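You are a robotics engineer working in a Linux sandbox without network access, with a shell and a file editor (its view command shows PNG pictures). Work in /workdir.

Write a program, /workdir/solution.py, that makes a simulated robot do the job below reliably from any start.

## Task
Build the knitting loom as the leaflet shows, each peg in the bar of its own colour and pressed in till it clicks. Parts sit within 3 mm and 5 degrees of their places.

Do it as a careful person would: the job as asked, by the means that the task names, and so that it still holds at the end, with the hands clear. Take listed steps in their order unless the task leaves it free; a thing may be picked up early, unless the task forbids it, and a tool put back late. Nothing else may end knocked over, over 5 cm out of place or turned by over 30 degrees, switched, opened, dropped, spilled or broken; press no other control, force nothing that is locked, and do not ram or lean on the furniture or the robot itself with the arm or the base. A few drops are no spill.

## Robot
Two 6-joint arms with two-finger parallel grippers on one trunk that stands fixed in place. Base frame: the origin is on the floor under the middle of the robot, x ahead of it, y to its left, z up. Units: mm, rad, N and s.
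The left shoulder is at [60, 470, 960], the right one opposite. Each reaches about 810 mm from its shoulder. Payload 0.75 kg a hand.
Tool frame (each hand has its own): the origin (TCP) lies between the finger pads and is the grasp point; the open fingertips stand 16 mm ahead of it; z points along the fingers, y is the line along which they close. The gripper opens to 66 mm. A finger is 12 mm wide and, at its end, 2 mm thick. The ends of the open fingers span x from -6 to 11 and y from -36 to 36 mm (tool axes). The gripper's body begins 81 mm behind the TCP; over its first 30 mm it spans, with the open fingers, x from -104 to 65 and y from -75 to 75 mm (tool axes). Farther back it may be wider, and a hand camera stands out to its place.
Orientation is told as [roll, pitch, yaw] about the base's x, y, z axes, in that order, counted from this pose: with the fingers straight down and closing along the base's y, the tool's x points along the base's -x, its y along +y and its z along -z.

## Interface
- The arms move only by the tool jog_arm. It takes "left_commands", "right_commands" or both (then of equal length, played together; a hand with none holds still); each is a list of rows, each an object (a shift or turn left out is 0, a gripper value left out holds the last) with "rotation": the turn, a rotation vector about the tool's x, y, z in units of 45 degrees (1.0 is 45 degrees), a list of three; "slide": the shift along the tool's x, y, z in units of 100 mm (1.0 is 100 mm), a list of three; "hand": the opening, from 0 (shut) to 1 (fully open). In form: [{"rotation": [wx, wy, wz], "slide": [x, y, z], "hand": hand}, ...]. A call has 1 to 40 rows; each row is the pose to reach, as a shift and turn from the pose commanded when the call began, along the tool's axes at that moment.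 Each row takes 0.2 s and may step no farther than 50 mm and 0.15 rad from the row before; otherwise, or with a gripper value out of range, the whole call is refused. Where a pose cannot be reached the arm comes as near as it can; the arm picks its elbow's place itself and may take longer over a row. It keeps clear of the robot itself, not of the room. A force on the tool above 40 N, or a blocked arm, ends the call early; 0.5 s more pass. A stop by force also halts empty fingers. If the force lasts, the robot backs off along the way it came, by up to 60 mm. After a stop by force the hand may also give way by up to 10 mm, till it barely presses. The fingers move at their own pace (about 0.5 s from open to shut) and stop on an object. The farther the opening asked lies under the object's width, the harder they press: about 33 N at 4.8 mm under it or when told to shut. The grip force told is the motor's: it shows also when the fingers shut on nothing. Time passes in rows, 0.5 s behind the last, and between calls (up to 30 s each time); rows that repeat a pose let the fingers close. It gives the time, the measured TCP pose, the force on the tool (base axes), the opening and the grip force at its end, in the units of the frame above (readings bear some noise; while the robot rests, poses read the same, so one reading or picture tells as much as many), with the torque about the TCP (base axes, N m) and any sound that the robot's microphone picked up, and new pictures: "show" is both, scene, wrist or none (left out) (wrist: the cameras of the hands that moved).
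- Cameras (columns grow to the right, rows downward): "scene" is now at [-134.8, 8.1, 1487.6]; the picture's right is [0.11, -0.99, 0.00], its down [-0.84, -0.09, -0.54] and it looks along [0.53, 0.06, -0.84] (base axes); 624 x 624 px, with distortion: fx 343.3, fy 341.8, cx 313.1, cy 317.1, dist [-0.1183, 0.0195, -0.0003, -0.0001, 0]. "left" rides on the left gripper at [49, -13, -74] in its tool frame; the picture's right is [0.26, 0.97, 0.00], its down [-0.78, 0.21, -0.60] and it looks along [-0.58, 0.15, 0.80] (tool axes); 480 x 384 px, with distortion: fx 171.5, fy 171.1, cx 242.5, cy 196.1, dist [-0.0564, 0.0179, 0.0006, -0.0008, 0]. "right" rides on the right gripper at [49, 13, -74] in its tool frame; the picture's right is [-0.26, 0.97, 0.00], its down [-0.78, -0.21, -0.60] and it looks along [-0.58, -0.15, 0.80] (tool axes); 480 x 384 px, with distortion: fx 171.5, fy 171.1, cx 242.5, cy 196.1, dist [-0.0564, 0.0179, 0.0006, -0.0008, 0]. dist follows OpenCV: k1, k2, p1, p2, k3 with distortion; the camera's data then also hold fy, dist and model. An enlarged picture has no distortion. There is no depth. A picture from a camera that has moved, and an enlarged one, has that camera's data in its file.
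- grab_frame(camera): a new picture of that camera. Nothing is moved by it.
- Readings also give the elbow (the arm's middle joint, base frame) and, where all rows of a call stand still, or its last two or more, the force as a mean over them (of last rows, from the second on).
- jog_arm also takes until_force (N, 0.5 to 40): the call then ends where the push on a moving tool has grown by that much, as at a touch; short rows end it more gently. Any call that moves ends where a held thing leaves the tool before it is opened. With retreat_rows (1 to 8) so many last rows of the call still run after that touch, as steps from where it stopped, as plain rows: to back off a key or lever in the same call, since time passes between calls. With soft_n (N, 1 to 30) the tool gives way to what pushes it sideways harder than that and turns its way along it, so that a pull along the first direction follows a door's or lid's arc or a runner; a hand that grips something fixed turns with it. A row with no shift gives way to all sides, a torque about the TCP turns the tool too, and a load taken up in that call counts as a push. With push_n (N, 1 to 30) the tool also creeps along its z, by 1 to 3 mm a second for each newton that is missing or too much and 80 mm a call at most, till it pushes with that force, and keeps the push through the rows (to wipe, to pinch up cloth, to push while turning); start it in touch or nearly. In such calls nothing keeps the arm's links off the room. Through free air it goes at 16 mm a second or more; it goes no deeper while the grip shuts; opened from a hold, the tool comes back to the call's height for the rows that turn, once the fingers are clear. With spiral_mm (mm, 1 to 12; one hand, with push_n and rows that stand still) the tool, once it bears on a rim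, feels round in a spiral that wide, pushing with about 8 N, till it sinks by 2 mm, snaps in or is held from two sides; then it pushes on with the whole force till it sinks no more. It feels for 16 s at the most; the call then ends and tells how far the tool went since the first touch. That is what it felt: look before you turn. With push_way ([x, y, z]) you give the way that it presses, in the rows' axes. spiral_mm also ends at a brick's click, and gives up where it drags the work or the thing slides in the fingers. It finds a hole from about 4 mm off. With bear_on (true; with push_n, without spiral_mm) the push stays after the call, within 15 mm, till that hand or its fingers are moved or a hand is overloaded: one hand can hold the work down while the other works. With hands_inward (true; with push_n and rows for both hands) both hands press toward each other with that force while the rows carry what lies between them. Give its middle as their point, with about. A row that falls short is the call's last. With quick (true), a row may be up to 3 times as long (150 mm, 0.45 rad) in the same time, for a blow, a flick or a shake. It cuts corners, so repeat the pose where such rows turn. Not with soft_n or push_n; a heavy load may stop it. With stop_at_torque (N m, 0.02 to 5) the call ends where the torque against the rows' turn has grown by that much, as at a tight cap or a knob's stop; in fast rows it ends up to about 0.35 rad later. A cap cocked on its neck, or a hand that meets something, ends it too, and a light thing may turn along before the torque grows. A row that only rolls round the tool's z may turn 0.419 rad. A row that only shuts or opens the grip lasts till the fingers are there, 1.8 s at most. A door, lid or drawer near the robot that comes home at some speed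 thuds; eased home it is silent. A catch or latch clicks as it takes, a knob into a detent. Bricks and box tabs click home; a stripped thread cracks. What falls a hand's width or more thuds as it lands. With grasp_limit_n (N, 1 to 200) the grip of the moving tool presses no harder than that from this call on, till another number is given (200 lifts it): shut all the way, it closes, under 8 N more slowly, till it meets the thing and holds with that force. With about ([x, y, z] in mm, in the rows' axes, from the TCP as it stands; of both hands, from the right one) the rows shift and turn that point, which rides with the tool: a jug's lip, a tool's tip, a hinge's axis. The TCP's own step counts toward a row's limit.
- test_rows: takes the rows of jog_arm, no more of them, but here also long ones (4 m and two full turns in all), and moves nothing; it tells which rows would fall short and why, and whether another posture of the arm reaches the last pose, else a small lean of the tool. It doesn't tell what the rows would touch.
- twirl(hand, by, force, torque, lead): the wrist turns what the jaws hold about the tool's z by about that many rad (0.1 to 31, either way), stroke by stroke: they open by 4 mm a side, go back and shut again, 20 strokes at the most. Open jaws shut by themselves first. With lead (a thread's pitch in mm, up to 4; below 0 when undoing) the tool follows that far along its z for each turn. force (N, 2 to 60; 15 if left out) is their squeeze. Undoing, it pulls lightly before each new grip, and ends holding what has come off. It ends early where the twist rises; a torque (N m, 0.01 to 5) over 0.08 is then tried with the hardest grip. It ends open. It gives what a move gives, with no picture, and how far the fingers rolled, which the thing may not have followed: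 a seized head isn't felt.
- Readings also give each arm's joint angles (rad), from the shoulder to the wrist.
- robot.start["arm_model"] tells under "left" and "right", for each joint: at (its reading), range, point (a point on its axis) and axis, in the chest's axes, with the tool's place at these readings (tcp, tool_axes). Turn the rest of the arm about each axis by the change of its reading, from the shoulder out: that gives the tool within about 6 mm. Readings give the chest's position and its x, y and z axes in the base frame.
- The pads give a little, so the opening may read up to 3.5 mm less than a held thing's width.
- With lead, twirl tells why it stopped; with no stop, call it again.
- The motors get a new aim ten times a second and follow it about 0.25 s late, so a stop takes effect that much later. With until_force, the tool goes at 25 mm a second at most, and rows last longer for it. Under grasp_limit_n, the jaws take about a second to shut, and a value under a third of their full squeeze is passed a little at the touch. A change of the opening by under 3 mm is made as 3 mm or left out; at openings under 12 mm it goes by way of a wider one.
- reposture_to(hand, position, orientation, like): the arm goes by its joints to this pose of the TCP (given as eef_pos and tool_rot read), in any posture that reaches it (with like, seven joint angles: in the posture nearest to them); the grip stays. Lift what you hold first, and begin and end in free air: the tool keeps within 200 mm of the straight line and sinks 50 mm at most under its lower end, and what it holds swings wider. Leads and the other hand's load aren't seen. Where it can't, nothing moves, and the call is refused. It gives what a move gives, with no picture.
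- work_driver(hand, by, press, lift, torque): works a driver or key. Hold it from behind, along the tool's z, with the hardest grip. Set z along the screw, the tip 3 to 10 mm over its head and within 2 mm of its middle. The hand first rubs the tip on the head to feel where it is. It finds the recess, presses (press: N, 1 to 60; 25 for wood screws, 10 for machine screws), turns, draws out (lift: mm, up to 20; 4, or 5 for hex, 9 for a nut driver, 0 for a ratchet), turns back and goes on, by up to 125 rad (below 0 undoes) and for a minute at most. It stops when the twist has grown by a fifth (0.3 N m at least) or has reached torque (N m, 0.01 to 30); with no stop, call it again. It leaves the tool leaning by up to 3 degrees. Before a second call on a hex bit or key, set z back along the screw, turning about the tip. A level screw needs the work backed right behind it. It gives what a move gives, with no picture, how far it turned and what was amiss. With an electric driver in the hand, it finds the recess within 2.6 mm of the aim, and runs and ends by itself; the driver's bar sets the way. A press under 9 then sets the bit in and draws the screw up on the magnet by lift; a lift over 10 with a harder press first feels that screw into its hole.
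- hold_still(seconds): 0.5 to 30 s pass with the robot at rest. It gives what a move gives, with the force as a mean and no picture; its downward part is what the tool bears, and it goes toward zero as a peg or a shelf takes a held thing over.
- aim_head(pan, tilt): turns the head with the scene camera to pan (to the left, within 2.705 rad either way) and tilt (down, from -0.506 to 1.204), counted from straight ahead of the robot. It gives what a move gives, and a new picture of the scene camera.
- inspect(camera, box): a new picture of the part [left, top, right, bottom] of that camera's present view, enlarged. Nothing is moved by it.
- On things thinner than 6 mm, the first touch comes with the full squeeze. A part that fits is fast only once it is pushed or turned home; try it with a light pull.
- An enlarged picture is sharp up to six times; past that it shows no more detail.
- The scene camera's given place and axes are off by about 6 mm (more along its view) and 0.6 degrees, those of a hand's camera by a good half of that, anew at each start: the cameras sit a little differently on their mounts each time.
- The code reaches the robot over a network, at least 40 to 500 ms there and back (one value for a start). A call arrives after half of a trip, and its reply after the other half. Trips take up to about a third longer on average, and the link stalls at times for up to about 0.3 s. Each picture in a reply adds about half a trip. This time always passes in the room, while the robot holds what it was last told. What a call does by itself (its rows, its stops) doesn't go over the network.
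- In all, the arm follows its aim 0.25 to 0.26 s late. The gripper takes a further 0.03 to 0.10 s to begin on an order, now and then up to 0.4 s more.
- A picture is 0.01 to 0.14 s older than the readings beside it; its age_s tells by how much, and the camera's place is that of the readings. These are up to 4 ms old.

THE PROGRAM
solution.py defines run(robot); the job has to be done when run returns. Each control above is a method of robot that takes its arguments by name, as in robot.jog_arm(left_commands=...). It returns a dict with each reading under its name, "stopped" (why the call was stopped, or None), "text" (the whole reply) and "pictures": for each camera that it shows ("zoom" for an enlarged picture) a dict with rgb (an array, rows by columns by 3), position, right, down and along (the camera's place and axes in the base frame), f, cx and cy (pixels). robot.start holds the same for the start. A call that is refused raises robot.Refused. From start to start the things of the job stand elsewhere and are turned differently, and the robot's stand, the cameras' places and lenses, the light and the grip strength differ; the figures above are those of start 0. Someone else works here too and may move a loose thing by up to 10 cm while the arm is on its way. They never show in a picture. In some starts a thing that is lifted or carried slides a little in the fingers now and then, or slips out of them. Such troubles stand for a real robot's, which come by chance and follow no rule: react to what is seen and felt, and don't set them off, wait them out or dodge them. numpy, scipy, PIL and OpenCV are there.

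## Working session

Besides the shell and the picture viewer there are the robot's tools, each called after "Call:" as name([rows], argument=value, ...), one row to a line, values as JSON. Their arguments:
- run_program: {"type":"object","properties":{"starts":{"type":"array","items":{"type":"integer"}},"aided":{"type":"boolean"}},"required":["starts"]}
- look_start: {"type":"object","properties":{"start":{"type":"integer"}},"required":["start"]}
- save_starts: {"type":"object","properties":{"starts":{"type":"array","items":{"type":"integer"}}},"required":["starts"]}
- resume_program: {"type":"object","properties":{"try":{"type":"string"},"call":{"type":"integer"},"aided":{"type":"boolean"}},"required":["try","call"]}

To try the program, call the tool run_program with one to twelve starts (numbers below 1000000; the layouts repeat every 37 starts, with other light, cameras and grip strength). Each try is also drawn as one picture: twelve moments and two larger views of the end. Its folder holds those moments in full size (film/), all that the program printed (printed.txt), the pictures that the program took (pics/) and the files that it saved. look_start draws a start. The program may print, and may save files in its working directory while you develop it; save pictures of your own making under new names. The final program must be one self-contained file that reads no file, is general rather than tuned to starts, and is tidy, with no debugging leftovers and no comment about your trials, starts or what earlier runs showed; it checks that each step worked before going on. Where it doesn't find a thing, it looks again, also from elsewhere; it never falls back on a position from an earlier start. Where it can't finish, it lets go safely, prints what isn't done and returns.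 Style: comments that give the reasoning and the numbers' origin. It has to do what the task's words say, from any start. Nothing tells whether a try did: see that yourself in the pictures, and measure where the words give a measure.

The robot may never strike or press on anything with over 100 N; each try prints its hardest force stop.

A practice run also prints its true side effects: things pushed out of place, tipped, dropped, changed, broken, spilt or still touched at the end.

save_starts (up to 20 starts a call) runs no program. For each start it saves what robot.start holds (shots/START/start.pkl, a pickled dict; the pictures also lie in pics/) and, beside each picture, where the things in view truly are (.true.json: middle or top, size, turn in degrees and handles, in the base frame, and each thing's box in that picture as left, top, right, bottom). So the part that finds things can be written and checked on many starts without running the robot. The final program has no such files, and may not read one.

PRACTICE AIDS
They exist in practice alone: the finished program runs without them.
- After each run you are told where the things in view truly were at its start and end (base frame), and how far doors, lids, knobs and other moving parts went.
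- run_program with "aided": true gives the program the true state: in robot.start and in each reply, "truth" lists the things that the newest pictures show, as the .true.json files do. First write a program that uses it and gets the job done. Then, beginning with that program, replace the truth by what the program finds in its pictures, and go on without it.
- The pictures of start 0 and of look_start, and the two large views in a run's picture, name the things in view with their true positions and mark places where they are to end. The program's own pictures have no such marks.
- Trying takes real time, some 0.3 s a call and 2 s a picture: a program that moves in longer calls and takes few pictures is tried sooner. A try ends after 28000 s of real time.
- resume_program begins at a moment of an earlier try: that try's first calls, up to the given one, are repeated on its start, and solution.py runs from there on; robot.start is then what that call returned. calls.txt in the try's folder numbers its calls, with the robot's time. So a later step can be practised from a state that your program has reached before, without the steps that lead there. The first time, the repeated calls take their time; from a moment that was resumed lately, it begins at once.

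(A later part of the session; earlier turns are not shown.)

Call:
run_program(starts=[20,21,22,23,24,25,26,27,28,29])

```text
start 20: the program ran to its end; ended at 782 s after 488 calls; force stops 0; side effects: none; picture: runs/058_start20/film.png
truly, at the start (base frame, mm): loom bar middle [473.0, 159.0, 749.0], turned -6.0 degrees; loom bar middle [480.0, 12.0, 749.0], turned -16.0 degrees; loom bar middle [349.0, 43.0, 749.0], turned 93.0 degrees; loom bar middle [588.0, 78.0, 749.0], turned 102.0 degrees; loom peg middle [399.0, -107.0, 770.0], turned 96.0 degrees; loom peg middle [506.0, -97.0, 770.0], turned 96.0 degrees; loom peg middle [359.0, -73.0, 770.0], turned 96.0 degrees; loom peg middle [467.0, -63.0, 770.0], turned 96.0 degrees; loom peg middle [431.0, -66.0, 770.0], turned 96.0 degrees; loom peg middle [538.0, -56.0, 770.0], turned 96.0 degrees; loom peg middle [470.0, -100.0, 770.0], turned 96.0 degrees; loom peg middle [542.0, -93.0, 770.0], turned 96.0 degrees; loom peg middle [395.0, -70.0, 770.0], turned 96.0 degrees; loom peg middle [434.0, -104.0, 770.0], turned 96.0 degrees; loom peg middle [502.0, -59.0, 770.0], turned 96.0 degrees; loom peg middle [363.0, -111.0, 770.0], turned 96.0 degrees
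truly, at the end (base frame, mm): loom bar middle [381.0, 103.0, 749.0], turned -27.0 degrees; loom bar middle [340.0, 22.0, 749.0], turned -27.0 degrees; loom bar middle [320.0, 83.0, 749.0], turned 63.0 degrees; loom bar middle [400.0, 42.0, 749.0], turned 63.0 degrees; loom peg middle [368.0, 110.0, 768.0], turned 79.0 degrees; loom peg middle [341.0, 123.0, 768.0], turned 132.0 degrees; loom peg middle [327.0, 29.0, 768.0], turned 82.0 degrees; loom peg middle [300.0, 43.0, 768.0], turned 114.0 degrees; loom peg middle [421.0, 82.0, 768.0], turned 140.0 degrees; loom peg middle [394.0, 96.0, 768.0], turned 123.0 degrees; loom peg middle [380.0, 2.0, 768.0], turned 107.0 degrees; loom peg middle [354.0, 16.0, 768.0], turned 121.0 degrees; loom peg middle [327.0, 96.0, 768.0], turned 124.0 degrees; loom peg middle [314.0, 70.0, 768.0], turned 120.0 degrees; loom peg middle [407.0, 56.0, 768.0], turned 112.0 degrees; loom peg middle [394.0, 29.0, 768.0], turned 127.0 degrees
Looking again: cannot make out the teal bar.
The loom is built: four bars joined and twelve pegs clicked in.

start 21: the program ran to its end; ended at 752 s after 466 calls; force stops 0; side effects: none; picture: runs/058_start21/film.png
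truly, at the start (base frame, mm): loom bar middle [416.0, 149.0, 749.0], turned 2.0 degrees; loom bar middle [451.0, 96.0, 749.0], turned -1.0 degrees; loom bar middle [307.0, 107.0, 749.0], turned 90.0 degrees; loom bar middle [573.0, 126.0, 749.0], turned 88.0 degrees; loom peg middle [438.0, -77.0, 770.0], turned 96.0 degrees; loom peg middle [545.0, -67.0, 770.0], turned 96.0 degrees; loom peg middle [398.0, -43.0, 770.0], turned 96.0 degrees; loom peg middle [505.0, -32.0, 770.0], turned 96.0 degrees; loom peg middle [470.0, -36.0, 770.0], turned 96.0 degrees; loom peg middle [577.0, -25.0, 770.0], turned 96.0 degrees; loom peg middle [509.0, -70.0, 770.0], turned 96.0 degrees; loom peg middle [581.0, -63.0, 770.0], turned 96.0 degrees; loom peg middle [434.0, -40.0, 770.0], turned 96.0 degrees; loom peg middle [473.0, -74.0, 770.0], turned 96.0 degrees; loom peg middle [541.0, -29.0, 770.0], turned 96.0 degrees; loom peg middle [402.0, -81.0, 770.0], turned 96.0 degrees
truly, at the end (base frame, mm): loom bar middle [368.0, 122.0, 749.0], turned -11.0 degrees; loom bar middle [352.0, 33.0, 749.0], turned -11.0 degrees; loom bar middle [316.0, 86.0, 749.0], turned 79.0 degrees; loom bar middle [404.0, 69.0, 749.0], turned 79.0 degrees; loom peg middle [383.0, 119.0, 768.0], turned 117.0 degrees; loom peg middle [324.0, 130.0, 768.0], turned 127.0 degrees; loom peg middle [308.0, 42.0, 768.0], turned 108.0 degrees; loom peg middle [367.0, 31.0, 768.0], turned 94.0 degrees; loom peg middle [412.0, 113.0, 768.0], turned 141.0 degrees; loom peg middle [353.0, 125.0, 768.0], turned 145.0 degrees; loom peg middle [396.0, 25.0, 768.0], turned 109.0 degrees; loom peg middle [337.0, 36.0, 768.0], turned 133.0 degrees; loom peg middle [313.0, 72.0, 768.0], turned 112.0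 degrees; loom peg middle [318.0, 101.0, 768.0], turned 132.0 degrees; loom peg middle [407.0, 84.0, 768.0], turned 108.0 degrees; loom peg middle [401.0, 54.0, 768.0], turned 123.0 degrees
The loom is built: four bars joined and twelve pegs clicked in.

start 22: the program ran to its end; ended at 838 s after 539 calls; force stops 0; side effects: none; picture: runs/058_start22/film.png
truly, at the start (base frame, mm): loom bar middle [457.0, 150.0, 749.0], turned -10.0 degrees; loom bar middle [476.0, 16.0, 749.0], turned 7.0 degrees; loom bar middle [336.0, 80.0, 749.0], turned 77.0 degrees; loom bar middle [588.0, 75.0, 749.0], turned 102.0 degrees; loom peg middle [384.0, -99.0, 770.0], turned 93.0 degrees; loom peg middle [492.0, -93.0, 770.0], turned 93.0 degrees; loom peg middle [346.0, -63.0, 770.0], turned 93.0 degrees; loom peg middle [454.0, -57.0, 770.0], turned 93.0 degrees; loom peg middle [418.0, -59.0, 770.0], turned 93.0 degrees; loom peg middle [526.0, -53.0, 770.0], turned 93.0 degrees; loom peg middle [456.0, -95.0, 770.0], turned 93.0 degrees; loom peg middle [528.0, -91.0, 770.0], turned 93.0 degrees; loom peg middle [382.0, -61.0, 770.0], turned 93.0 degrees; loom peg middle [420.0, -97.0, 770.0], turned 93.0 degrees; loom peg middle [490.0, -55.0, 770.0], turned 93.0 degrees; loom peg middle [348.0, -101.0, 770.0], turned 93.0 degrees
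truly, at the end (base frame, mm): loom bar middle [357.0, 98.0, 749.0], turned -7.0 degrees; loom bar middle [347.0, 9.0, 749.0], turned -7.0 degrees; loom bar middle [307.0, 59.0, 749.0], turned 84.0 degrees; loom bar middle [397.0, 48.0, 749.0], turned 84.0 degrees; loom peg middle [342.0, 100.0, 768.0], turned 96.0 degrees; loom peg middle [313.0, 104.0, 768.0], turned 134.0 degrees; loom peg middle [332.0, 11.0, 768.0], turned 100.0 degrees; loom peg middle [302.0, 14.0, 768.0], turned 109.0 degrees; loom peg middle [402.0, 92.0, 768.0], turned 89.0 degrees; loom peg middle [372.0, 96.0, 768.0], turned 117.0 degrees; loom peg middle [392.0, 3.0, 768.0], turned 103.0 degrees; loom peg middle [362.0, 7.0, 768.0], turned 100.0 degrees; loom peg middle [306.0, 44.0, 768.0], turned 93.0 degrees; loom peg middle [309.0, 74.0, 768.0], turned 104.0 degrees; loom peg middle [399.0, 63.0, 768.0], turned 101.0 degrees; loom peg middle [395.0, 33.0, 768.0], turned 78.0 degrees
Looking again: cannot make out the purple bar.
The loom is built: four bars joined and twelve pegs clicked in.

start 23: the program ran to its end; ended at 958 s after 489 calls; force stops 0; side effects: none; picture: runs/058_start23/film.png
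truly, at the start (base frame, mm): loom bar middle [479.0, 179.0, 749.0], turned -12.0 degrees; loom bar middle [412.0, 26.0, 749.0], turned 18.0 degrees; loom bar middle [308.0, 57.0, 749.0], turned 97.0 degrees; loom bar middle [631.0, 117.0, 749.0], turned 85.0 degrees; loom peg middle [406.0, -79.0, 770.0], turned 86.0 degrees; loom peg middle [513.0, -87.0, 770.0], turned 86.0 degrees; loom peg middle [372.0, -39.0, 770.0], turned 86.0 degrees; loom peg middle [480.0, -47.0, 770.0], turned 86.0 degrees; loom peg middle [444.0, -44.0, 770.0], turned 86.0 degrees; loom peg middle [552.0, -52.0, 770.0], turned 86.0 degrees; loom peg middle [477.0, -84.0, 770.0], turned 86.0 degrees; loom peg middle [549.0, -90.0, 770.0], turned 86.0 degrees; loom peg middle [408.0, -41.0, 770.0], turned 86.0 degrees; loom peg middle [442.0, -82.0, 770.0], turned 86.0 degrees; loom peg middle [516.0, -49.0, 770.0], turned 86.0 degrees; loom peg middle [370.0, -77.0, 770.0], turned 86.0 degrees
truly, at the end (base frame, mm): loom bar middle [379.0, 126.0, 749.0], turned -10.0 degrees; loom bar middle [365.0, 37.0, 749.0], turned -10.0 degrees; loom bar middle [327.0, 89.0, 749.0], turned 81.0 degrees; loom bar middle [416.0, 73.0, 749.0], turned 81.0 degrees; loom peg middle [364.0, 128.0, 768.0], turned 139.0 degrees; loom peg middle [334.0, 133.0, 768.0], turned 129.0 degrees; loom peg middle [350.0, 39.0, 768.0], turned 122.0 degrees; loom peg middle [409.0, 29.0, 768.0], turned 94.0 degrees; loom peg middle [423.0, 118.0, 768.0], turned 103.0 degrees; loom peg middle [393.0, 123.0, 768.0], turned 101.0 degrees; loom peg middle [379.0, 34.0, 768.0], turned 87.0 degrees; loom peg middle [320.0, 44.0, 768.0], turned 107.0 degrees; loom peg middle [330.0, 103.0, 768.0], turned 96.0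 degrees; loom peg middle [325.0, 74.0, 768.0], turned 113.0 degrees; loom peg middle [418.0, 88.0, 768.0], turned 101.0 degrees; loom peg middle [414.0, 59.0, 768.0], turned 107.0 degrees
The loom is built: four bars joined and twelve pegs clicked in.

start 24: the program ran to its end; ended at 918 s after 466 calls; force stops 0; side effects: none; picture: runs/058_start24/film.png
truly, at the start (base frame, mm): loom bar middle [478.0, 154.0, 749.0], turned -4.0 degrees; loom bar middle [446.0, 26.0, 749.0], turned 2.0 degrees; loom bar middle [315.0, 119.0, 749.0], turned 105.0 degrees; loom bar middle [621.0, 144.0, 749.0], turned 67.0 degrees; loom peg middle [382.0, -85.0, 770.0], turned 93.0 degrees; loom peg middle [489.0, -79.0, 770.0], turned 93.0 degrees; loom peg middle [344.0, -49.0, 770.0], turned 93.0 degrees; loom peg middle [451.0, -43.0, 770.0], turned 93.0 degrees; loom peg middle [416.0, -45.0, 770.0], turned 93.0 degrees; loom peg middle [523.0, -39.0, 770.0], turned 93.0 degrees; loom peg middle [454.0, -81.0, 770.0], turned 93.0 degrees; loom peg middle [525.0, -77.0, 770.0], turned 93.0 degrees; loom peg middle [380.0, -47.0, 770.0], turned 93.0 degrees; loom peg middle [418.0, -83.0, 770.0], turned 93.0 degrees; loom peg middle [487.0, -41.0, 770.0], turned 93.0 degrees; loom peg middle [346.0, -87.0, 770.0], turned 93.0 degrees
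truly, at the end (base frame, mm): loom bar middle [387.0, 119.0, 749.0], turned -27.0 degrees; loom bar middle [348.0, 39.0, 749.0], turned -27.0 degrees; loom bar middle [328.0, 99.0, 749.0], turned -116.0 degrees; loom bar middle [408.0, 59.0, 749.0], turned 64.0 degrees; loom peg middle [347.0, 140.0, 768.0], turned 85.0 degrees; loom peg middle [374.0, 126.0, 768.0], turned 122.0 degrees; loom peg middle [388.0, 18.0, 768.0], turned 98.0 degrees; loom peg middle [308.0, 59.0, 768.0], turned 110.0 degrees; loom peg middle [428.0, 99.0, 768.0], turned 95.0 degrees; loom peg middle [401.0, 113.0, 768.0], turned 125.0 degrees; loom peg middle [334.0, 46.0, 768.0], turned 112.0 degrees; loom peg middle [361.0, 32.0, 768.0], turned 105.0 degrees; loom peg middle [334.0, 113.0, 768.0], turned 83.0 degrees; loom peg middle [321.0, 86.0, 768.0], turned 92.0 degrees; loom peg middle [414.0, 72.0, 768.0], turned 99.0 degrees; loom peg middle [401.0, 45.0, 768.0], turned 73.0 degrees
The loom is built: four bars joined and twelve pegs clicked in.

start 25: the program ran to its end; ended at 775 s after 477 calls; force stops 0; side effects: none; picture: runs/058_start25/film.png
truly, at the start (base frame, mm): loom bar middle [435.0, 158.0, 749.0], turned 9.0 degrees; loom bar middle [415.0, 64.0, 749.0], turned -8.0 degrees; loom bar middle [301.0, 157.0, 749.0], turned 100.0 degrees; loom bar middle [567.0, 80.0, 749.0], turned 74.0 degrees; loom peg middle [344.0, -88.0, 770.0], turned 92.0 degrees; loom peg middle [452.0, -85.0, 770.0], turned 92.0 degrees; loom peg middle [307.0, -52.0, 770.0], turned 92.0 degrees; loom peg middle [415.0, -48.0, 770.0], turned 92.0 degrees; loom peg middle [379.0, -49.0, 770.0], turned 92.0 degrees; loom peg middle [487.0, -46.0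, 770.0], turned 92.0 degrees; loom peg middle [416.0, -86.0, 770.0], turned 92.0 degrees; loom peg middle [488.0, -84.0, 770.0], turned 92.0 degrees; loom peg middle [343.0, -50.0, 770.0], turned 92.0 degrees; loom peg middle [380.0, -87.0, 770.0], turned 92.0 degrees; loom peg middle [451.0, -47.0, 770.0], turned 92.0 degrees; loom peg middle [308.0, -90.0, 770.0], turned 92.0 degrees
truly, at the end (base frame, mm): loom bar middle [375.0, 122.0, 749.0], turned -17.0 degrees; loom bar middle [349.0, 35.0, 749.0], turned -17.0 degrees; loom bar middle [319.0, 91.0, 749.0], turned 73.0 degrees; loom bar middle [405.0, 65.0, 749.0], turned 73.0 degrees; loom peg middle [332.0, 135.0, 768.0], turned 78.0 degrees; loom peg middle [361.0, 126.0, 768.0], turned 134.0 degrees; loom peg middle [392.0, 22.0, 768.0], turned 103.0 degrees; loom peg middle [306.0, 48.0, 768.0], turned 58.0 degrees; loom peg middle [418.0, 108.0, 768.0], turned 115.0 degrees; loom peg middle [389.0, 117.0, 768.0], turned 99.0 degrees; loom peg middle [335.0, 40.0, 768.0], turned 124.0 degrees; loom peg middle [363.0, 31.0, 768.0], turned 85.0 degrees; loom peg middle [323.0, 106.0, 768.0], turned 79.0 degrees; loom peg middle [315.0, 77.0, 768.0], turned 89.0 degrees; loom peg middle [409.0, 80.0, 768.0], turned 89.0 degrees; loom peg middle [401.0, 51.0, 768.0], turned 75.0 degrees
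The loom is built: four bars joined and twelve pegs clicked in.

start 26: the program ran to its end; ended at 887 s after 489 calls; force stops 0; side effects: none; picture: runs/058_start26/film.png
truly, at the start (base frame, mm): loom bar middle [462.0, 197.0, 749.0], turned 14.0 degrees; loom bar middle [436.0, 104.0, 749.0], turned -7.0 degrees; loom bar middle [285.0, 127.0, 749.0], turned 91.0 degrees; loom bar middle [620.0, 92.0, 749.0], turned 75.0 degrees; loom peg middle [339.0, -83.0, 770.0], turned 79.0 degrees; loom peg middle [445.0, -105.0, 770.0], turned 79.0 degrees; loom peg middle [311.0, -39.0, 770.0], turned 79.0 degrees; loom peg middle [417.0, -60.0, 770.0], turned 79.0 degrees; loom peg middle [382.0, -53.0, 770.0], turned 79.0 degrees; loom peg middle [487.0, -74.0, 770.0], turned 79.0 degrees; loom peg middle [409.0, -97.0, 770.0], turned 79.0 degrees; loom peg middle [480.0, -112.0, 770.0], turned 79.0 degrees; loom peg middle [346.0, -46.0, 770.0], turned 79.0 degrees; loom peg middle [374.0, -90.0, 770.0], turned 79.0 degrees; loom peg middle [452.0, -67.0, 770.0], turned 79.0 degrees; loom peg middle [303.0, -76.0, 770.0], turned 79.0 degrees
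truly, at the end (base frame, mm): loom bar middle [400.0, 111.0, 749.0], turned -17.0 degrees; loom bar middle [373.0, 25.0, 749.0], turned -18.0 degrees; loom bar middle [343.0, 82.0, 749.0], turned 73.0 degrees; loom bar middle [429.0, 55.0, 749.0], turned 73.0 degrees; loom peg middle [357.0, 125.0, 768.0], turned 142.0 degrees; loom peg middle [385.0, 116.0, 768.0], turned 121.0 degrees; loom peg middle [416.0, 12.0, 768.0], turned 87.0 degrees; loom peg middle [330.0, 39.0, 768.0], turned 96.0 degrees; loom peg middle [443.0, 98.0, 768.0], turned 90.0 degrees; loom peg middle [414.0, 107.0, 768.0], turned 73.0 degrees; loom peg middle [359.0, 30.0, 768.0], turned 116.0 degrees; loom peg middle [387.0, 21.0, 768.0], turned 73.0 degrees; loom peg middle [348.0, 96.0, 768.0], turned 106.0 degrees; loom peg middle [339.0, 68.0, 768.0], turned 106.0 degrees; loom peg middle [434.0, 69.0, 768.0], turned 103.0 degrees; loom peg middle [425.0, 41.0, 768.0], turned 95.0 degrees
The loom is built: four bars joined and twelve pegs clicked in.

start 27: the program ran to its end; ended at 906 s after 551 calls; force stops 0; side effects: none; picture: runs/058_start27/film.png
truly, at the start (base frame, mm): loom bar middle [471.0, 146.0, 749.0], turned -36.0 degrees; loom bar middle [429.0, 59.0, 749.0], turned 12.0 degrees; loom bar middle [309.0, 110.0, 749.0], turned 101.0 degrees; loom bar middle [572.0, 167.0, 749.0], turned 85.0 degrees; loom peg middle [339.0, -79.0, 770.0], turned 86.0 degrees; loom peg middle [447.0, -86.0, 770.0], turned 86.0 degrees; loom peg middle [306.0, -38.0, 770.0], turned 86.0 degrees; loom peg middle [414.0, -46.0, 770.0], turned 86.0 degrees; loom peg middle [378.0, -43.0, 770.0], turned 86.0 degrees; loom peg middle [486.0, -51.0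, 770.0], turned 86.0 degrees; loom peg middle [411.0, -84.0, 770.0], turned 86.0 degrees; loom peg middle [483.0, -89.0, 770.0], turned 86.0 degrees; loom peg middle [342.0, -41.0, 770.0], turned 86.0 degrees; loom peg middle [375.0, -81.0, 770.0], turned 86.0 degrees; loom peg middle [450.0, -49.0, 770.0], turned 86.0 degrees; loom peg middle [303.0, -76.0, 770.0], turned 86.0 degrees
truly, at the end (base frame, mm): loom bar middle [368.0, 119.0, 749.0], turned -18.0 degrees; loom bar middle [341.0, 33.0, 749.0], turned -18.0 degrees; loom bar middle [312.0, 90.0, 749.0], turned 72.0 degrees; loom bar middle [397.0, 62.0, 749.0], turned 72.0 degrees; loom peg middle [326.0, 133.0, 768.0], turned 88.0 degrees; loom peg middle [354.0, 123.0, 768.0], turned 128.0 degrees; loom peg middle [384.0, 19.0, 768.0], turned 95.0 degrees; loom peg middle [298.0, 47.0, 768.0], turned 50.0 degrees; loom peg middle [411.0, 105.0, 768.0], turned 81.0 degrees; loom peg middle [383.0, 114.0, 768.0], turned 84.0 degrees; loom peg middle [327.0, 38.0, 768.0], turned 123.0 degrees; loom peg middle [355.0, 28.0, 768.0], turned 107.0 degrees; loom peg middle [317.0, 104.0, 768.0], turned 80.0 degrees; loom peg middle [307.0, 76.0, 768.0], turned 109.0 degrees; loom peg middle [402.0, 76.0, 768.0], turned 98.0 degrees; loom peg middle [393.0, 47.0, 768.0], turned 102.0 degrees
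The loom is built: four bars joined and twelve pegs clicked in.

start 28: the program ran to its end; ended at 908 s after 496 calls; force stops 0; side effects: none; picture: runs/058_start28/film.png
truly, at the start (base frame, mm): loom bar middle [441.0, 181.0, 749.0], turned -18.0 degrees; loom bar middle [414.0, 41.0, 749.0], turned 2.0 degrees; loom bar middle [290.0, 77.0, 749.0], turned 77.0 degrees; loom bar middle [562.0, 99.0, 749.0], turned 75.0 degrees; loom peg middle [328.0, -94.0, 770.0], turned 101.0 degrees; loom peg middle [434.0, -74.0, 770.0], turned 101.0 degrees; loom peg middle [285.0, -63.0, 770.0], turned 101.0 degrees; loom peg middle [391.0, -43.0, 770.0], turned 101.0 degrees; loom peg middle [356.0, -50.0, 770.0], turned 101.0 degrees; loom peg middle [462.0, -30.0, 770.0], turned 101.0 degrees; loom peg middle [398.0, -80.0, 770.0], turned 101.0 degrees; loom peg middle [469.0, -67.0, 770.0], turned 101.0 degrees; loom peg middle [321.0, -56.0, 770.0], turned 101.0 degrees; loom peg middle [363.0, -87.0, 770.0], turned 101.0 degrees; loom peg middle [427.0, -36.0, 770.0], turned 101.0 degrees; loom peg middle [292.0, -100.0, 770.0], turned 101.0 degrees
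truly, at the end (base frame, mm): loom bar middle [360.0, 114.0, 749.0], turned -9.0 degrees; loom bar middle [348.0, 25.0, 749.0], turned -9.0 degrees; loom bar middle [309.0, 76.0, 749.0], turned 82.0 degrees; loom bar middle [399.0, 62.0, 749.0], turned 82.0 degrees; loom peg middle [316.0, 121.0, 768.0], turned 82.0 degrees; loom peg middle [346.0, 116.0, 768.0], turned 141.0 degrees; loom peg middle [303.0, 32.0, 768.0], turned 114.0 degrees; loom peg middle [392.0, 18.0, 768.0], turned 104.0 degrees; loom peg middle [405.0, 107.0, 768.0], turned 97.0 degrees; loom peg middle [375.0, 112.0, 768.0], turned 143.0 degrees; loom peg middle [363.0, 22.0, 768.0], turned 132.0 degrees; loom peg middle [333.0, 27.0, 768.0], turned 136.0 degrees; loom peg middle [307.0, 61.0, 768.0], turned 124.0 degrees; loom peg middle [312.0, 91.0, 768.0], turned 133.0 degrees; loom peg middle [401.0, 77.0, 768.0], turned 118.0 degrees; loom peg middle [396.0, 48.0, 768.0], turned 86.0 degrees
The loom is built: four bars joined and twelve pegs clicked in.

start 29: the program ran to its end; ended at 868 s after 512 calls; force stops 0; side effects: none; picture: runs/058_start29/film.png
truly, at the start (base frame, mm): loom bar middle [436.0, 186.0, 749.0], turned -25.0 degrees; loom bar middle [424.0, 87.0, 749.0], turned -1.0 degrees; loom bar middle [289.0, 141.0, 749.0], turned 79.0 degrees; loom bar middle [571.0, 35.0, 749.0], turned 127.0 degrees; loom peg middle [335.0, -80.0, 770.0], turned 82.0 degrees; loom peg middle [442.0, -95.0, 770.0], turned 82.0 degrees; loom peg middle [305.0, -38.0, 770.0], turned 82.0 degrees; loom peg middle [412.0, -53.0, 770.0], turned 82.0 degrees; loom peg middle [376.0, -48.0, 770.0], turned 82.0 degrees; loom peg middle [483.0, -63.0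, 770.0], turned 82.0 degrees; loom peg middle [407.0, -90.0, 770.0], turned 82.0 degrees; loom peg middle [478.0, -100.0, 770.0], turned 82.0 degrees; loom peg middle [341.0, -43.0, 770.0], turned 82.0 degrees; loom peg middle [371.0, -85.0, 770.0], turned 82.0 degrees; loom peg middle [447.0, -58.0, 770.0], turned 82.0 degrees; loom peg middle [300.0, -75.0, 770.0], turned 82.0 degrees
truly, at the end (base frame, mm): loom bar middle [387.0, 121.0, 749.0], turned -16.0 degrees; loom bar middle [363.0, 34.0, 749.0], turned -16.0 degrees; loom bar middle [332.0, 89.0, 749.0], turned 75.0 degrees; loom bar middle [418.0, 65.0, 749.0], turned 75.0 degrees; loom peg middle [344.0, 133.0, 768.0], turned 80.0 degrees; loom peg middle [373.0, 125.0, 768.0], turned 85.0 degrees; loom peg middle [407.0, 22.0, 768.0], turned 92.0 degrees; loom peg middle [320.0, 46.0, 768.0], turned 52.0 degrees; loom peg middle [430.0, 109.0, 768.0], turned 88.0 degrees; loom peg middle [402.0, 117.0, 768.0], turned 81.0 degrees; loom peg middle [349.0, 38.0, 768.0], turned 89.0 degrees; loom peg middle [378.0, 30.0, 768.0], turned 70.0 degrees; loom peg middle [336.0, 104.0, 768.0], turned 69.0 degrees; loom peg middle [328.0, 75.0, 768.0], turned 89.0 degrees; loom peg middle [422.0, 80.0, 768.0], turned 85.0 degrees; loom peg middle [415.0, 51.0, 768.0], turned 62.0 degrees
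Looking again: cannot make out the purple bar.
The loom is built: four bars joined and twelve pegs clicked in.
```

Call:
run_program(starts=[30,31,32,33,34,35,36])

```text
start 30: the program ran to its end; ended at 791 s after 496 calls; force stops 0; side effects: none; picture: runs/059_start30/film.png
truly, at the start (base frame, mm): loom bar middle [448.0, 187.0, 749.0], turned -3.0 degrees; loom bar middle [460.0, 58.0, 749.0], turned -13.0 degrees; loom bar middle [285.0, 142.0, 749.0], turned 90.0 degrees; loom bar middle [577.0, 38.0, 749.0], turned 83.0 degrees; loom peg middle [345.0, -62.0, 770.0], turned 87.0 degrees; loom peg middle [453.0, -69.0, 770.0], turned 87.0 degrees; loom peg middle [311.0, -22.0, 770.0], turned 87.0 degrees; loom peg middle [419.0, -29.0, 770.0], turned 87.0 degrees; loom peg middle [383.0, -27.0, 770.0], turned 87.0 degrees; loom peg middle [491.0, -33.0, 770.0], turned 87.0 degrees; loom peg middle [417.0, -67.0, 770.0], turned 87.0 degrees; loom peg middle [489.0, -71.0, 770.0], turned 87.0 degrees; loom peg middle [347.0, -25.0, 770.0], turned 87.0 degrees; loom peg middle [381.0, -65.0, 770.0], turned 87.0 degrees; loom peg middle [455.0, -31.0, 770.0], turned 87.0 degrees; loom peg middle [309.0, -60.0, 770.0], turned 87.0 degrees
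truly, at the end (base frame, mm): loom bar middle [384.0, 132.0, 749.0], turned -9.0 degrees; loom bar middle [370.0, 43.0, 749.0], turned -9.0 degrees; loom bar middle [333.0, 94.0, 749.0], turned 81.0 degrees; loom bar middle [422.0, 80.0, 749.0], turned 81.0 degrees; loom peg middle [340.0, 139.0, 768.0], turned 145.0 degrees; loom peg middle [369.0, 134.0, 768.0], turned 99.0 degrees; loom peg middle [415.0, 35.0, 768.0], turned 97.0 degrees; loom peg middle [326.0, 50.0, 768.0], turned 72.0 degrees; loom peg middle [428.0, 124.0, 768.0], turned 96.0 degrees; loom peg middle [399.0, 129.0, 768.0], turned 107.0 degrees; loom peg middle [356.0, 45.0, 768.0], turned 123.0 degrees; loom peg middle [385.0, 40.0, 768.0], turned 90.0 degrees; loom peg middle [335.0, 109.0, 768.0], turned 112.0 degrees; loom peg middle [331.0, 80.0, 768.0], turned 113.0 degrees; loom peg middle [424.0, 94.0, 768.0], turned 99.0 degrees; loom peg middle [419.0, 65.0, 768.0], turned 68.0 degrees
The loom is built: four bars joined and twelve pegs clicked in.

start 31: the program ran to its end; ended at 1081 s after 594 calls; force stops 0; side effects: none; picture: runs/059_start31/film.png
truly, at the start (base frame, mm): loom bar middle [450.0, 165.0, 749.0], turned -23.0 degrees; loom bar middle [420.0, 45.0, 749.0], turned -5.0 degrees; loom bar middle [309.0, 178.0, 749.0], turned 65.0 degrees; loom bar middle [602.0, 157.0, 749.0], turned 117.0 degrees; loom peg middle [425.0, -70.0, 770.0], turned 84.0 degrees; loom peg middle [532.0, -81.0, 770.0], turned 84.0 degrees; loom peg middle [393.0, -28.0, 770.0], turned 84.0 degrees; loom peg middle [500.0, -40.0, 770.0], turned 84.0 degrees; loom peg middle [464.0, -36.0, 770.0], turned 84.0 degrees; loom peg middle [572.0, -48.0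, 770.0], turned 84.0 degrees; loom peg middle [496.0, -78.0, 770.0], turned 84.0 degrees; loom peg middle [568.0, -85.0, 770.0], turned 84.0 degrees; loom peg middle [429.0, -32.0, 770.0], turned 84.0 degrees; loom peg middle [460.0, -74.0, 770.0], turned 84.0 degrees; loom peg middle [536.0, -44.0, 770.0], turned 84.0 degrees; loom peg middle [389.0, -66.0, 770.0], turned 84.0 degrees
truly, at the end (base frame, mm): loom bar middle [385.0, 145.0, 749.0], turned -19.0 degrees; loom bar middle [356.0, 60.0, 749.0], turned -19.0 degrees; loom bar middle [328.0, 117.0, 749.0], turned 71.0 degrees; loom bar middle [413.0, 88.0, 749.0], turned 71.0 degrees; loom peg middle [342.0, 160.0, 768.0], turned 81.0 degrees; loom peg middle [399.0, 140.0, 768.0], turned 117.0 degrees; loom peg middle [398.0, 46.0, 768.0], turned 83.0 degrees; loom peg middle [313.0, 75.0, 768.0], turned 103.0 degrees; loom peg middle [428.0, 131.0, 768.0], turned 52.0 degrees; loom peg middle [371.0, 150.0, 768.0], turned 140.0 degrees; loom peg middle [370.0, 55.0, 768.0], turned 107.0 degrees; loom peg middle [342.0, 65.0, 768.0], turned 114.0 degrees; loom peg middle [333.0, 131.0, 768.0], turned 115.0 degrees; loom peg middle [323.0, 103.0, 768.0], turned 104.0 degrees; loom peg middle [418.0, 102.0, 768.0], turned 99.0 degrees; loom peg middle [408.0, 74.0, 768.0], turned 126.0 degrees
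Looking again: the teal peg does not find its hole.
Looking again: the teal peg does not find its hole.
The loom is built: four bars joined and twelve pegs clicked in.

start 32: the program ran to its end; ended at 894 s after 510 calls; force stops 0; side effects: none; picture: runs/059_start32/film.png
truly, at the start (base frame, mm): loom bar middle [479.0, 215.0, 749.0], turned -3.0 degrees; loom bar middle [455.0, 56.0, 749.0], turned -2.0 degrees; loom bar middle [325.0, 158.0, 749.0], turned 63.0 degrees; loom bar middle [606.0, 143.0, 749.0], turned 62.0 degrees; loom peg middle [411.0, -90.0, 770.0], turned 103.0 degrees; loom peg middle [516.0, -65.0, 770.0], turned 103.0 degrees; loom peg middle [367.0, -61.0, 770.0], turned 103.0 degrees; loom peg middle [472.0, -36.0, 770.0], turned 103.0 degrees; loom peg middle [437.0, -45.0, 770.0], turned 103.0 degrees; loom peg middle [543.0, -20.0, 770.0], turned 103.0 degrees; loom peg middle [481.0, -73.0, 770.0], turned 103.0 degrees; loom peg middle [551.0, -56.0, 770.0], turned 103.0 degrees; loom peg middle [402.0, -53.0, 770.0], turned 103.0 degrees; loom peg middle [446.0, -82.0, 770.0], turned 103.0 degrees; loom peg middle [508.0, -28.0, 770.0], turned 103.0 degrees; loom peg middle [376.0, -98.0, 770.0], turned 103.0 degrees
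truly, at the end (base frame, mm): loom bar middle [361.0, 115.0, 749.0], turned -10.0 degrees; loom bar middle [347.0, 26.0, 749.0], turned -10.0 degrees; loom bar middle [310.0, 78.0, 749.0], turned 81.0 degrees; loom bar middle [398.0, 63.0, 749.0], turned 81.0 degrees; loom peg middle [376.0, 112.0, 768.0], turned 143.0 degrees; loom peg middle [317.0, 122.0, 768.0], turned 129.0 degrees; loom peg middle [362.0, 23.0, 768.0], turned 77.0 degrees; loom peg middle [303.0, 34.0, 768.0], turned 119.0 degrees; loom peg middle [406.0, 107.0, 768.0], turned 140.0 degrees; loom peg middle [346.0, 117.0, 768.0], turned 152.0 degrees; loom peg middle [391.0, 18.0, 768.0], turned 114.0 degrees; loom peg middle [332.0, 28.0, 768.0], turned 140.0 degrees; loom peg middle [308.0, 63.0, 768.0], turned 123.0 degrees; loom peg middle [312.0, 93.0, 768.0], turned 123.0 degrees; loom peg middle [401.0, 77.0, 768.0], turned 115.0 degrees; loom peg middle [396.0, 48.0, 768.0], turned 131.0 degrees
The loom is built: four bars joined and twelve pegs clicked in.

start 33: the program ran to its end; ended at 868 s after 507 calls; force stops 0; side effects: none; picture: runs/059_start33/film.png
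truly, at the start (base frame, mm): loom bar middle [459.0, 183.0, 749.0], turned 6.0 degrees; loom bar middle [483.0, 66.0, 749.0], turned -4.0 degrees; loom bar middle [319.0, 71.0, 749.0], turned 84.0 degrees; loom bar middle [621.0, 140.0, 749.0], turned 95.0 degrees; loom peg middle [376.0, -97.0, 770.0], turned 84.0 degrees; loom peg middle [483.0, -108.0, 770.0], turned 84.0 degrees; loom peg middle [343.0, -56.0, 770.0], turned 84.0 degrees; loom peg middle [451.0, -67.0, 770.0], turned 84.0 degrees; loom peg middle [415.0, -63.0, 770.0], turned 84.0 degrees; loom peg middle [523.0, -74.0, 770.0], turned 84.0 degrees; loom peg middle [447.0, -104.0, 770.0], turned 84.0 degrees; loom peg middle [519.0, -111.0, 770.0], turned 84.0 degrees; loom peg middle [379.0, -60.0, 770.0], turned 84.0 degrees; loom peg middle [411.0, -101.0, 770.0], turned 84.0 degrees; loom peg middle [487.0, -70.0, 770.0], turned 84.0 degrees; loom peg middle [340.0, -94.0, 770.0], turned 84.0 degrees
truly, at the end (base frame, mm): loom bar middle [366.0, 116.0, 749.0], turned -9.0 degrees; loom bar middle [354.0, 26.0, 749.0], turned -9.0 degrees; loom bar middle [315.0, 78.0, 749.0], turned 82.0 degrees; loom bar middle [404.0, 64.0, 749.0], turned 82.0 degrees; loom peg middle [351.0, 118.0, 768.0], turned 88.0 degrees; loom peg middle [321.0, 122.0, 768.0], turned 130.0 degrees; loom peg middle [339.0, 29.0, 768.0], turned 97.0 degrees; loom peg middle [398.0, 20.0, 768.0], turned 94.0 degrees; loom peg middle [410.0, 109.0, 768.0], turned 74.0 degrees; loom peg middle [381.0, 113.0, 768.0], turned 109.0 degrees; loom peg middle [369.0, 24.0, 768.0], turned 89.0 degrees; loom peg middle [309.0, 33.0, 768.0], turned 110.0 degrees; loom peg middle [317.0, 93.0, 768.0], turned 91.0 degrees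; loom peg middle [313.0, 63.0, 768.0], turned 91.0 degrees; loom peg middle [406.0, 79.0, 768.0], turned 94.0 degrees; loom peg middle [402.0, 49.0, 768.0], turned 71.0 degrees
Looking again: cannot make out the yellow bar.
Looking again: the fingers do not get down round the yellow bar.
Looking again: the fingers do not get down round the yellow bar.
The loom is built: four bars joined and twelve pegs clicked in.

start 34: the program ran to its end; ended at 1114 s after 627 calls; force stops 0; side effects: none; picture: runs/059_start34/film.png
truly, at the start (base frame, mm): loom bar middle [438.0, 169.0, 749.0], turned 25.0 degrees; loom bar middle [410.0, 90.0, 749.0], turned -5.0 degrees; loom bar middle [297.0, 84.0, 749.0], turned 102.0 degrees; loom bar middle [617.0, 135.0, 749.0], turned 66.0 degrees; loom peg middle [410.0, -67.0, 770.0], turned 93.0 degrees; loom peg middle [517.0, -60.0, 770.0], turned 93.0 degrees; loom peg middle [372.0, -31.0, 770.0], turned 93.0 degrees; loom peg middle [479.0, -25.0, 770.0], turned 93.0 degrees; loom peg middle [443.0, -27.0, 770.0], turned 93.0 degrees; loom peg middle [551.0, -20.0, 770.0], turned 93.0 degrees; loom peg middle [482.0, -63.0, 770.0], turned 93.0 degrees; loom peg middle [553.0, -58.0, 770.0], turned 93.0 degrees; loom peg middle [407.0, -29.0, 770.0], turned 93.0 degrees; loom peg middle [446.0, -65.0, 770.0], turned 93.0 degrees; loom peg middle [515.0, -23.0, 770.0], turned 93.0 degrees; loom peg middle [374.0, -69.0, 770.0], turned 93.0 degrees
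truly, at the end (base frame, mm): loom bar middle [366.0, 144.0, 749.0], turned -8.0 degrees; loom bar middle [355.0, 55.0, 749.0], turned -8.0 degrees; loom bar middle [316.0, 105.0, 749.0], turned 83.0 degrees; loom bar middle [405.0, 93.0, 749.0], turned -97.0 degrees; loom peg middle [322.0, 150.0, 768.0], turned 82.0 degrees; loom peg middle [381.0, 142.0, 768.0], turned 118.0 degrees; loom peg middle [400.0, 49.0, 768.0], turned 93.0 degrees; loom peg middle [370.0, 53.0, 768.0], turned 93.0 degrees; loom peg middle [411.0, 138.0, 768.0], turned 84.0 degrees; loom peg middle [352.0, 146.0, 768.0], turned 147.0 degrees; loom peg middle [311.0, 61.0, 768.0], turned 112.0 degrees; loom peg middle [340.0, 57.0, 768.0], turned 129.0 degrees; loom peg middle [314.0, 91.0, 768.0], turned 136.0 degrees; loom peg middle [318.0, 120.0, 768.0], turned 121.0 degrees; loom peg middle [407.0, 108.0, 768.0], turned 106.0 degrees; loom peg middle [403.0, 78.0, 768.0], turned 114.0 degrees
Looking again: the yellow bar does not go into its place.
Looking again: the yellow bar does not go into its place.
Looking again: the purple bar does not go into its place.
Looking again: cannot make out the purple bar.
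Looking again: cannot make out the purple bar.
The loom is built: four bars joined and twelve pegs clicked in.

start 35: the program ran to its end; ended at 899 s after 589 calls; force stops 0; side effects: none; picture: runs/059_start35/film.png
truly, at the start (base frame, mm): loom bar middle [416.0, 171.0, 749.0], turned -23.0 degrees; loom bar middle [444.0, 20.0, 749.0], turned -5.0 degrees; loom bar middle [309.0, 94.0, 749.0], turned 78.0 degrees; loom bar middle [589.0, 154.0, 749.0], turned 124.0 degrees; loom peg middle [367.0, -83.0, 770.0], turned 80.0 degrees; loom peg middle [473.0, -101.0, 770.0], turned 80.0 degrees; loom peg middle [338.0, -39.0, 770.0], turned 80.0 degrees; loom peg middle [444.0, -57.0, 770.0], turned 80.0 degrees; loom peg middle [409.0, -51.0, 770.0], turned 80.0 degrees; loom peg middle [515.0, -70.0, 770.0], turned 80.0 degrees; loom peg middle [438.0, -95.0, 770.0], turned 80.0 degrees; loom peg middle [509.0, -107.0, 770.0], turned 80.0 degrees; loom peg middle [373.0, -45.0, 770.0], turned 80.0 degrees; loom peg middle [403.0, -89.0, 770.0], turned 80.0 degrees; loom peg middle [480.0, -63.0, 770.0], turned 80.0 degrees; loom peg middle [332.0, -77.0, 770.0], turned 80.0 degrees
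truly, at the end (base frame, mm): loom bar middle [368.0, 119.0, 749.0], turned -8.0 degrees; loom bar middle [357.0, 30.0, 749.0], turned -8.0 degrees; loom bar middle [318.0, 81.0, 749.0], turned 82.0 degrees; loom bar middle [407.0, 68.0, 749.0], turned 82.0 degrees; loom peg middle [354.0, 121.0, 768.0], turned 78.0 degrees; loom peg middle [383.0, 117.0, 768.0], turned 70.0 degrees; loom peg middle [342.0, 32.0, 768.0], turned 118.0 degrees; loom peg middle [401.0, 24.0, 768.0], turned 89.0 degrees; loom peg middle [413.0, 113.0, 768.0], turned 88.0 degrees; loom peg middle [324.0, 126.0, 768.0], turned 84.0 degrees; loom peg middle [371.0, 28.0, 768.0], turned 99.0 degrees; loom peg middle [312.0, 36.0, 768.0], turned 110.0 degrees; loom peg middle [320.0, 96.0, 768.0], turned 92.0 degrees; loom peg middle [316.0, 66.0, 768.0], turned 83.0 degrees; loom peg middle [409.0, 83.0, 768.0], turned 83.0 degrees; loom peg middle [405.0, 54.0, 768.0], turned 63.0 degrees
Looking again: the yellow bar does not go into its place.
Looking again: the purple bar does not go into its place.
Looking again: the purple bar does not go into its place.
The loom is built: four bars joined and twelve pegs clicked in.

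start 36: the program ran to its end; ended at 742 s after 448 calls; force stops 0; side effects: none; picture: runs/059_start36/film.png
truly, at the start (base frame, mm): loom bar middle [461.0, 185.0, 749.0], turned -11.0 degrees; loom bar middle [430.0, 106.0, 749.0], turned 13.0 degrees; loom bar middle [310.0, 104.0, 749.0], turned 106.0 degrees; loom bar middle [567.0, 155.0, 749.0], turned 91.0 degrees; loom peg middle [330.0, -56.0, 770.0], turned 88.0 degrees; loom peg middle [438.0, -60.0, 770.0], turned 88.0 degrees; loom peg middle [296.0, -17.0, 770.0], turned 88.0 degrees; loom peg middle [404.0, -21.0, 770.0], turned 88.0 degrees; loom peg middle [368.0, -19.0, 770.0], turned 88.0 degrees; loom peg middle [475.0, -23.0, 770.0], turned 88.0 degrees; loom peg middle [402.0, -59.0, 770.0], turned 88.0 degrees; loom peg middle [474.0, -61.0, 770.0], turned 88.0 degrees; loom peg middle [332.0, -18.0, 770.0], turned 88.0 degrees; loom peg middle [366.0, -57.0, 770.0], turned 88.0 degrees; loom peg middle [440.0, -22.0, 770.0], turned 88.0 degrees; loom peg middle [294.0, -54.0, 770.0], turned 88.0 degrees
truly, at the end (base frame, mm): loom bar middle [346.0, 134.0, 749.0], turned -1.0 degrees; loom bar middle [344.0, 44.0, 749.0], turned -2.0 degrees; loom bar middle [300.0, 90.0, 749.0], turned 89.0 degrees; loom bar middle [390.0, 87.0, 749.0], turned 89.0 degrees; loom peg middle [301.0, 135.0, 768.0], turned 78.0 degrees; loom peg middle [331.0, 134.0, 768.0], turned 137.0 degrees; loom peg middle [299.0, 45.0, 768.0], turned 90.0 degrees; loom peg middle [389.0, 42.0, 768.0], turned 88.0 degrees; loom peg middle [391.0, 132.0, 768.0], turned 89.0 degrees; loom peg middle [361.0, 133.0, 768.0], turned 102.0 degrees; loom peg middle [359.0, 43.0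, 768.0], turned 80.0 degrees; loom peg middle [329.0, 44.0, 768.0], turned 130.0 degrees; loom peg middle [301.0, 105.0, 768.0], turned 99.0 degrees; loom peg middle [300.0, 75.0, 768.0], turned 112.0 degrees; loom peg middle [390.0, 102.0, 768.0], turned 106.0 degrees; loom peg middle [389.0, 72.0, 768.0], turned 70.0 degrees
The loom is built: four bars joined and twelve pegs clicked in.
```

View /workdir/runs/058_start24/film.png

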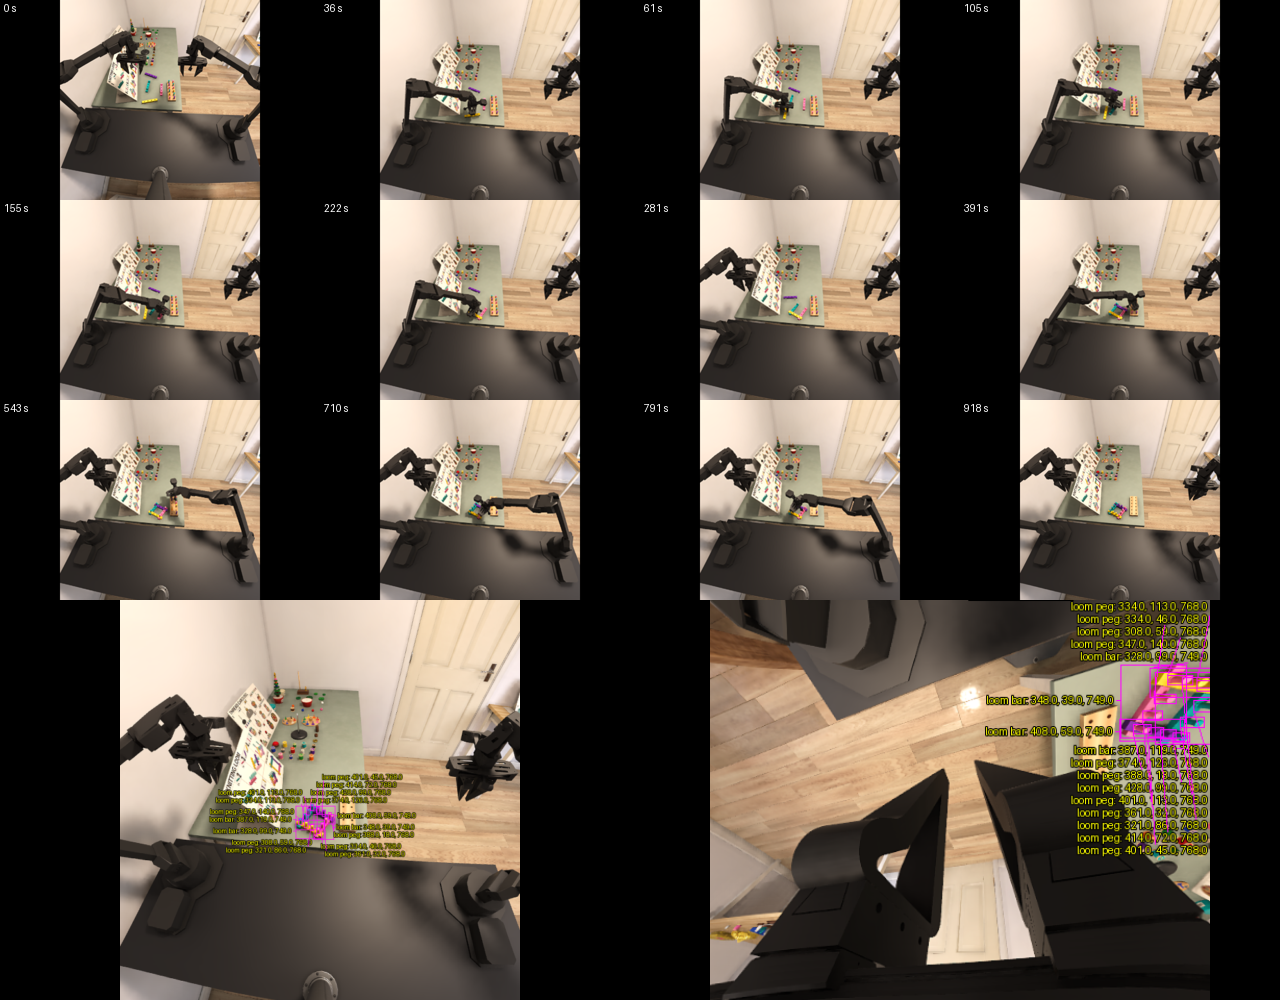

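```bash
cd /workdir; ls runs/058_start24 | head; ls runs/058_start24/film | head -20; cat runs/058_start24/printed.txt; ls runs/058_start24/pics | tail -4
```

```text
calls.txt
film
film.png
pics
printed.txt
solution.py
00_0s.png
01_36s.png
02_61s.png
03_105s.png
04_155s.png
05_222s.png
06_281s.png
07_391s.png
08_543s.png
09_710s.png
10_791s.png
11_918s.png
The loom is built: four bars joined and twelve pegs clicked in.
517_zoom.json
517_zoom.png
518_zoom.json
518_zoom.png
```

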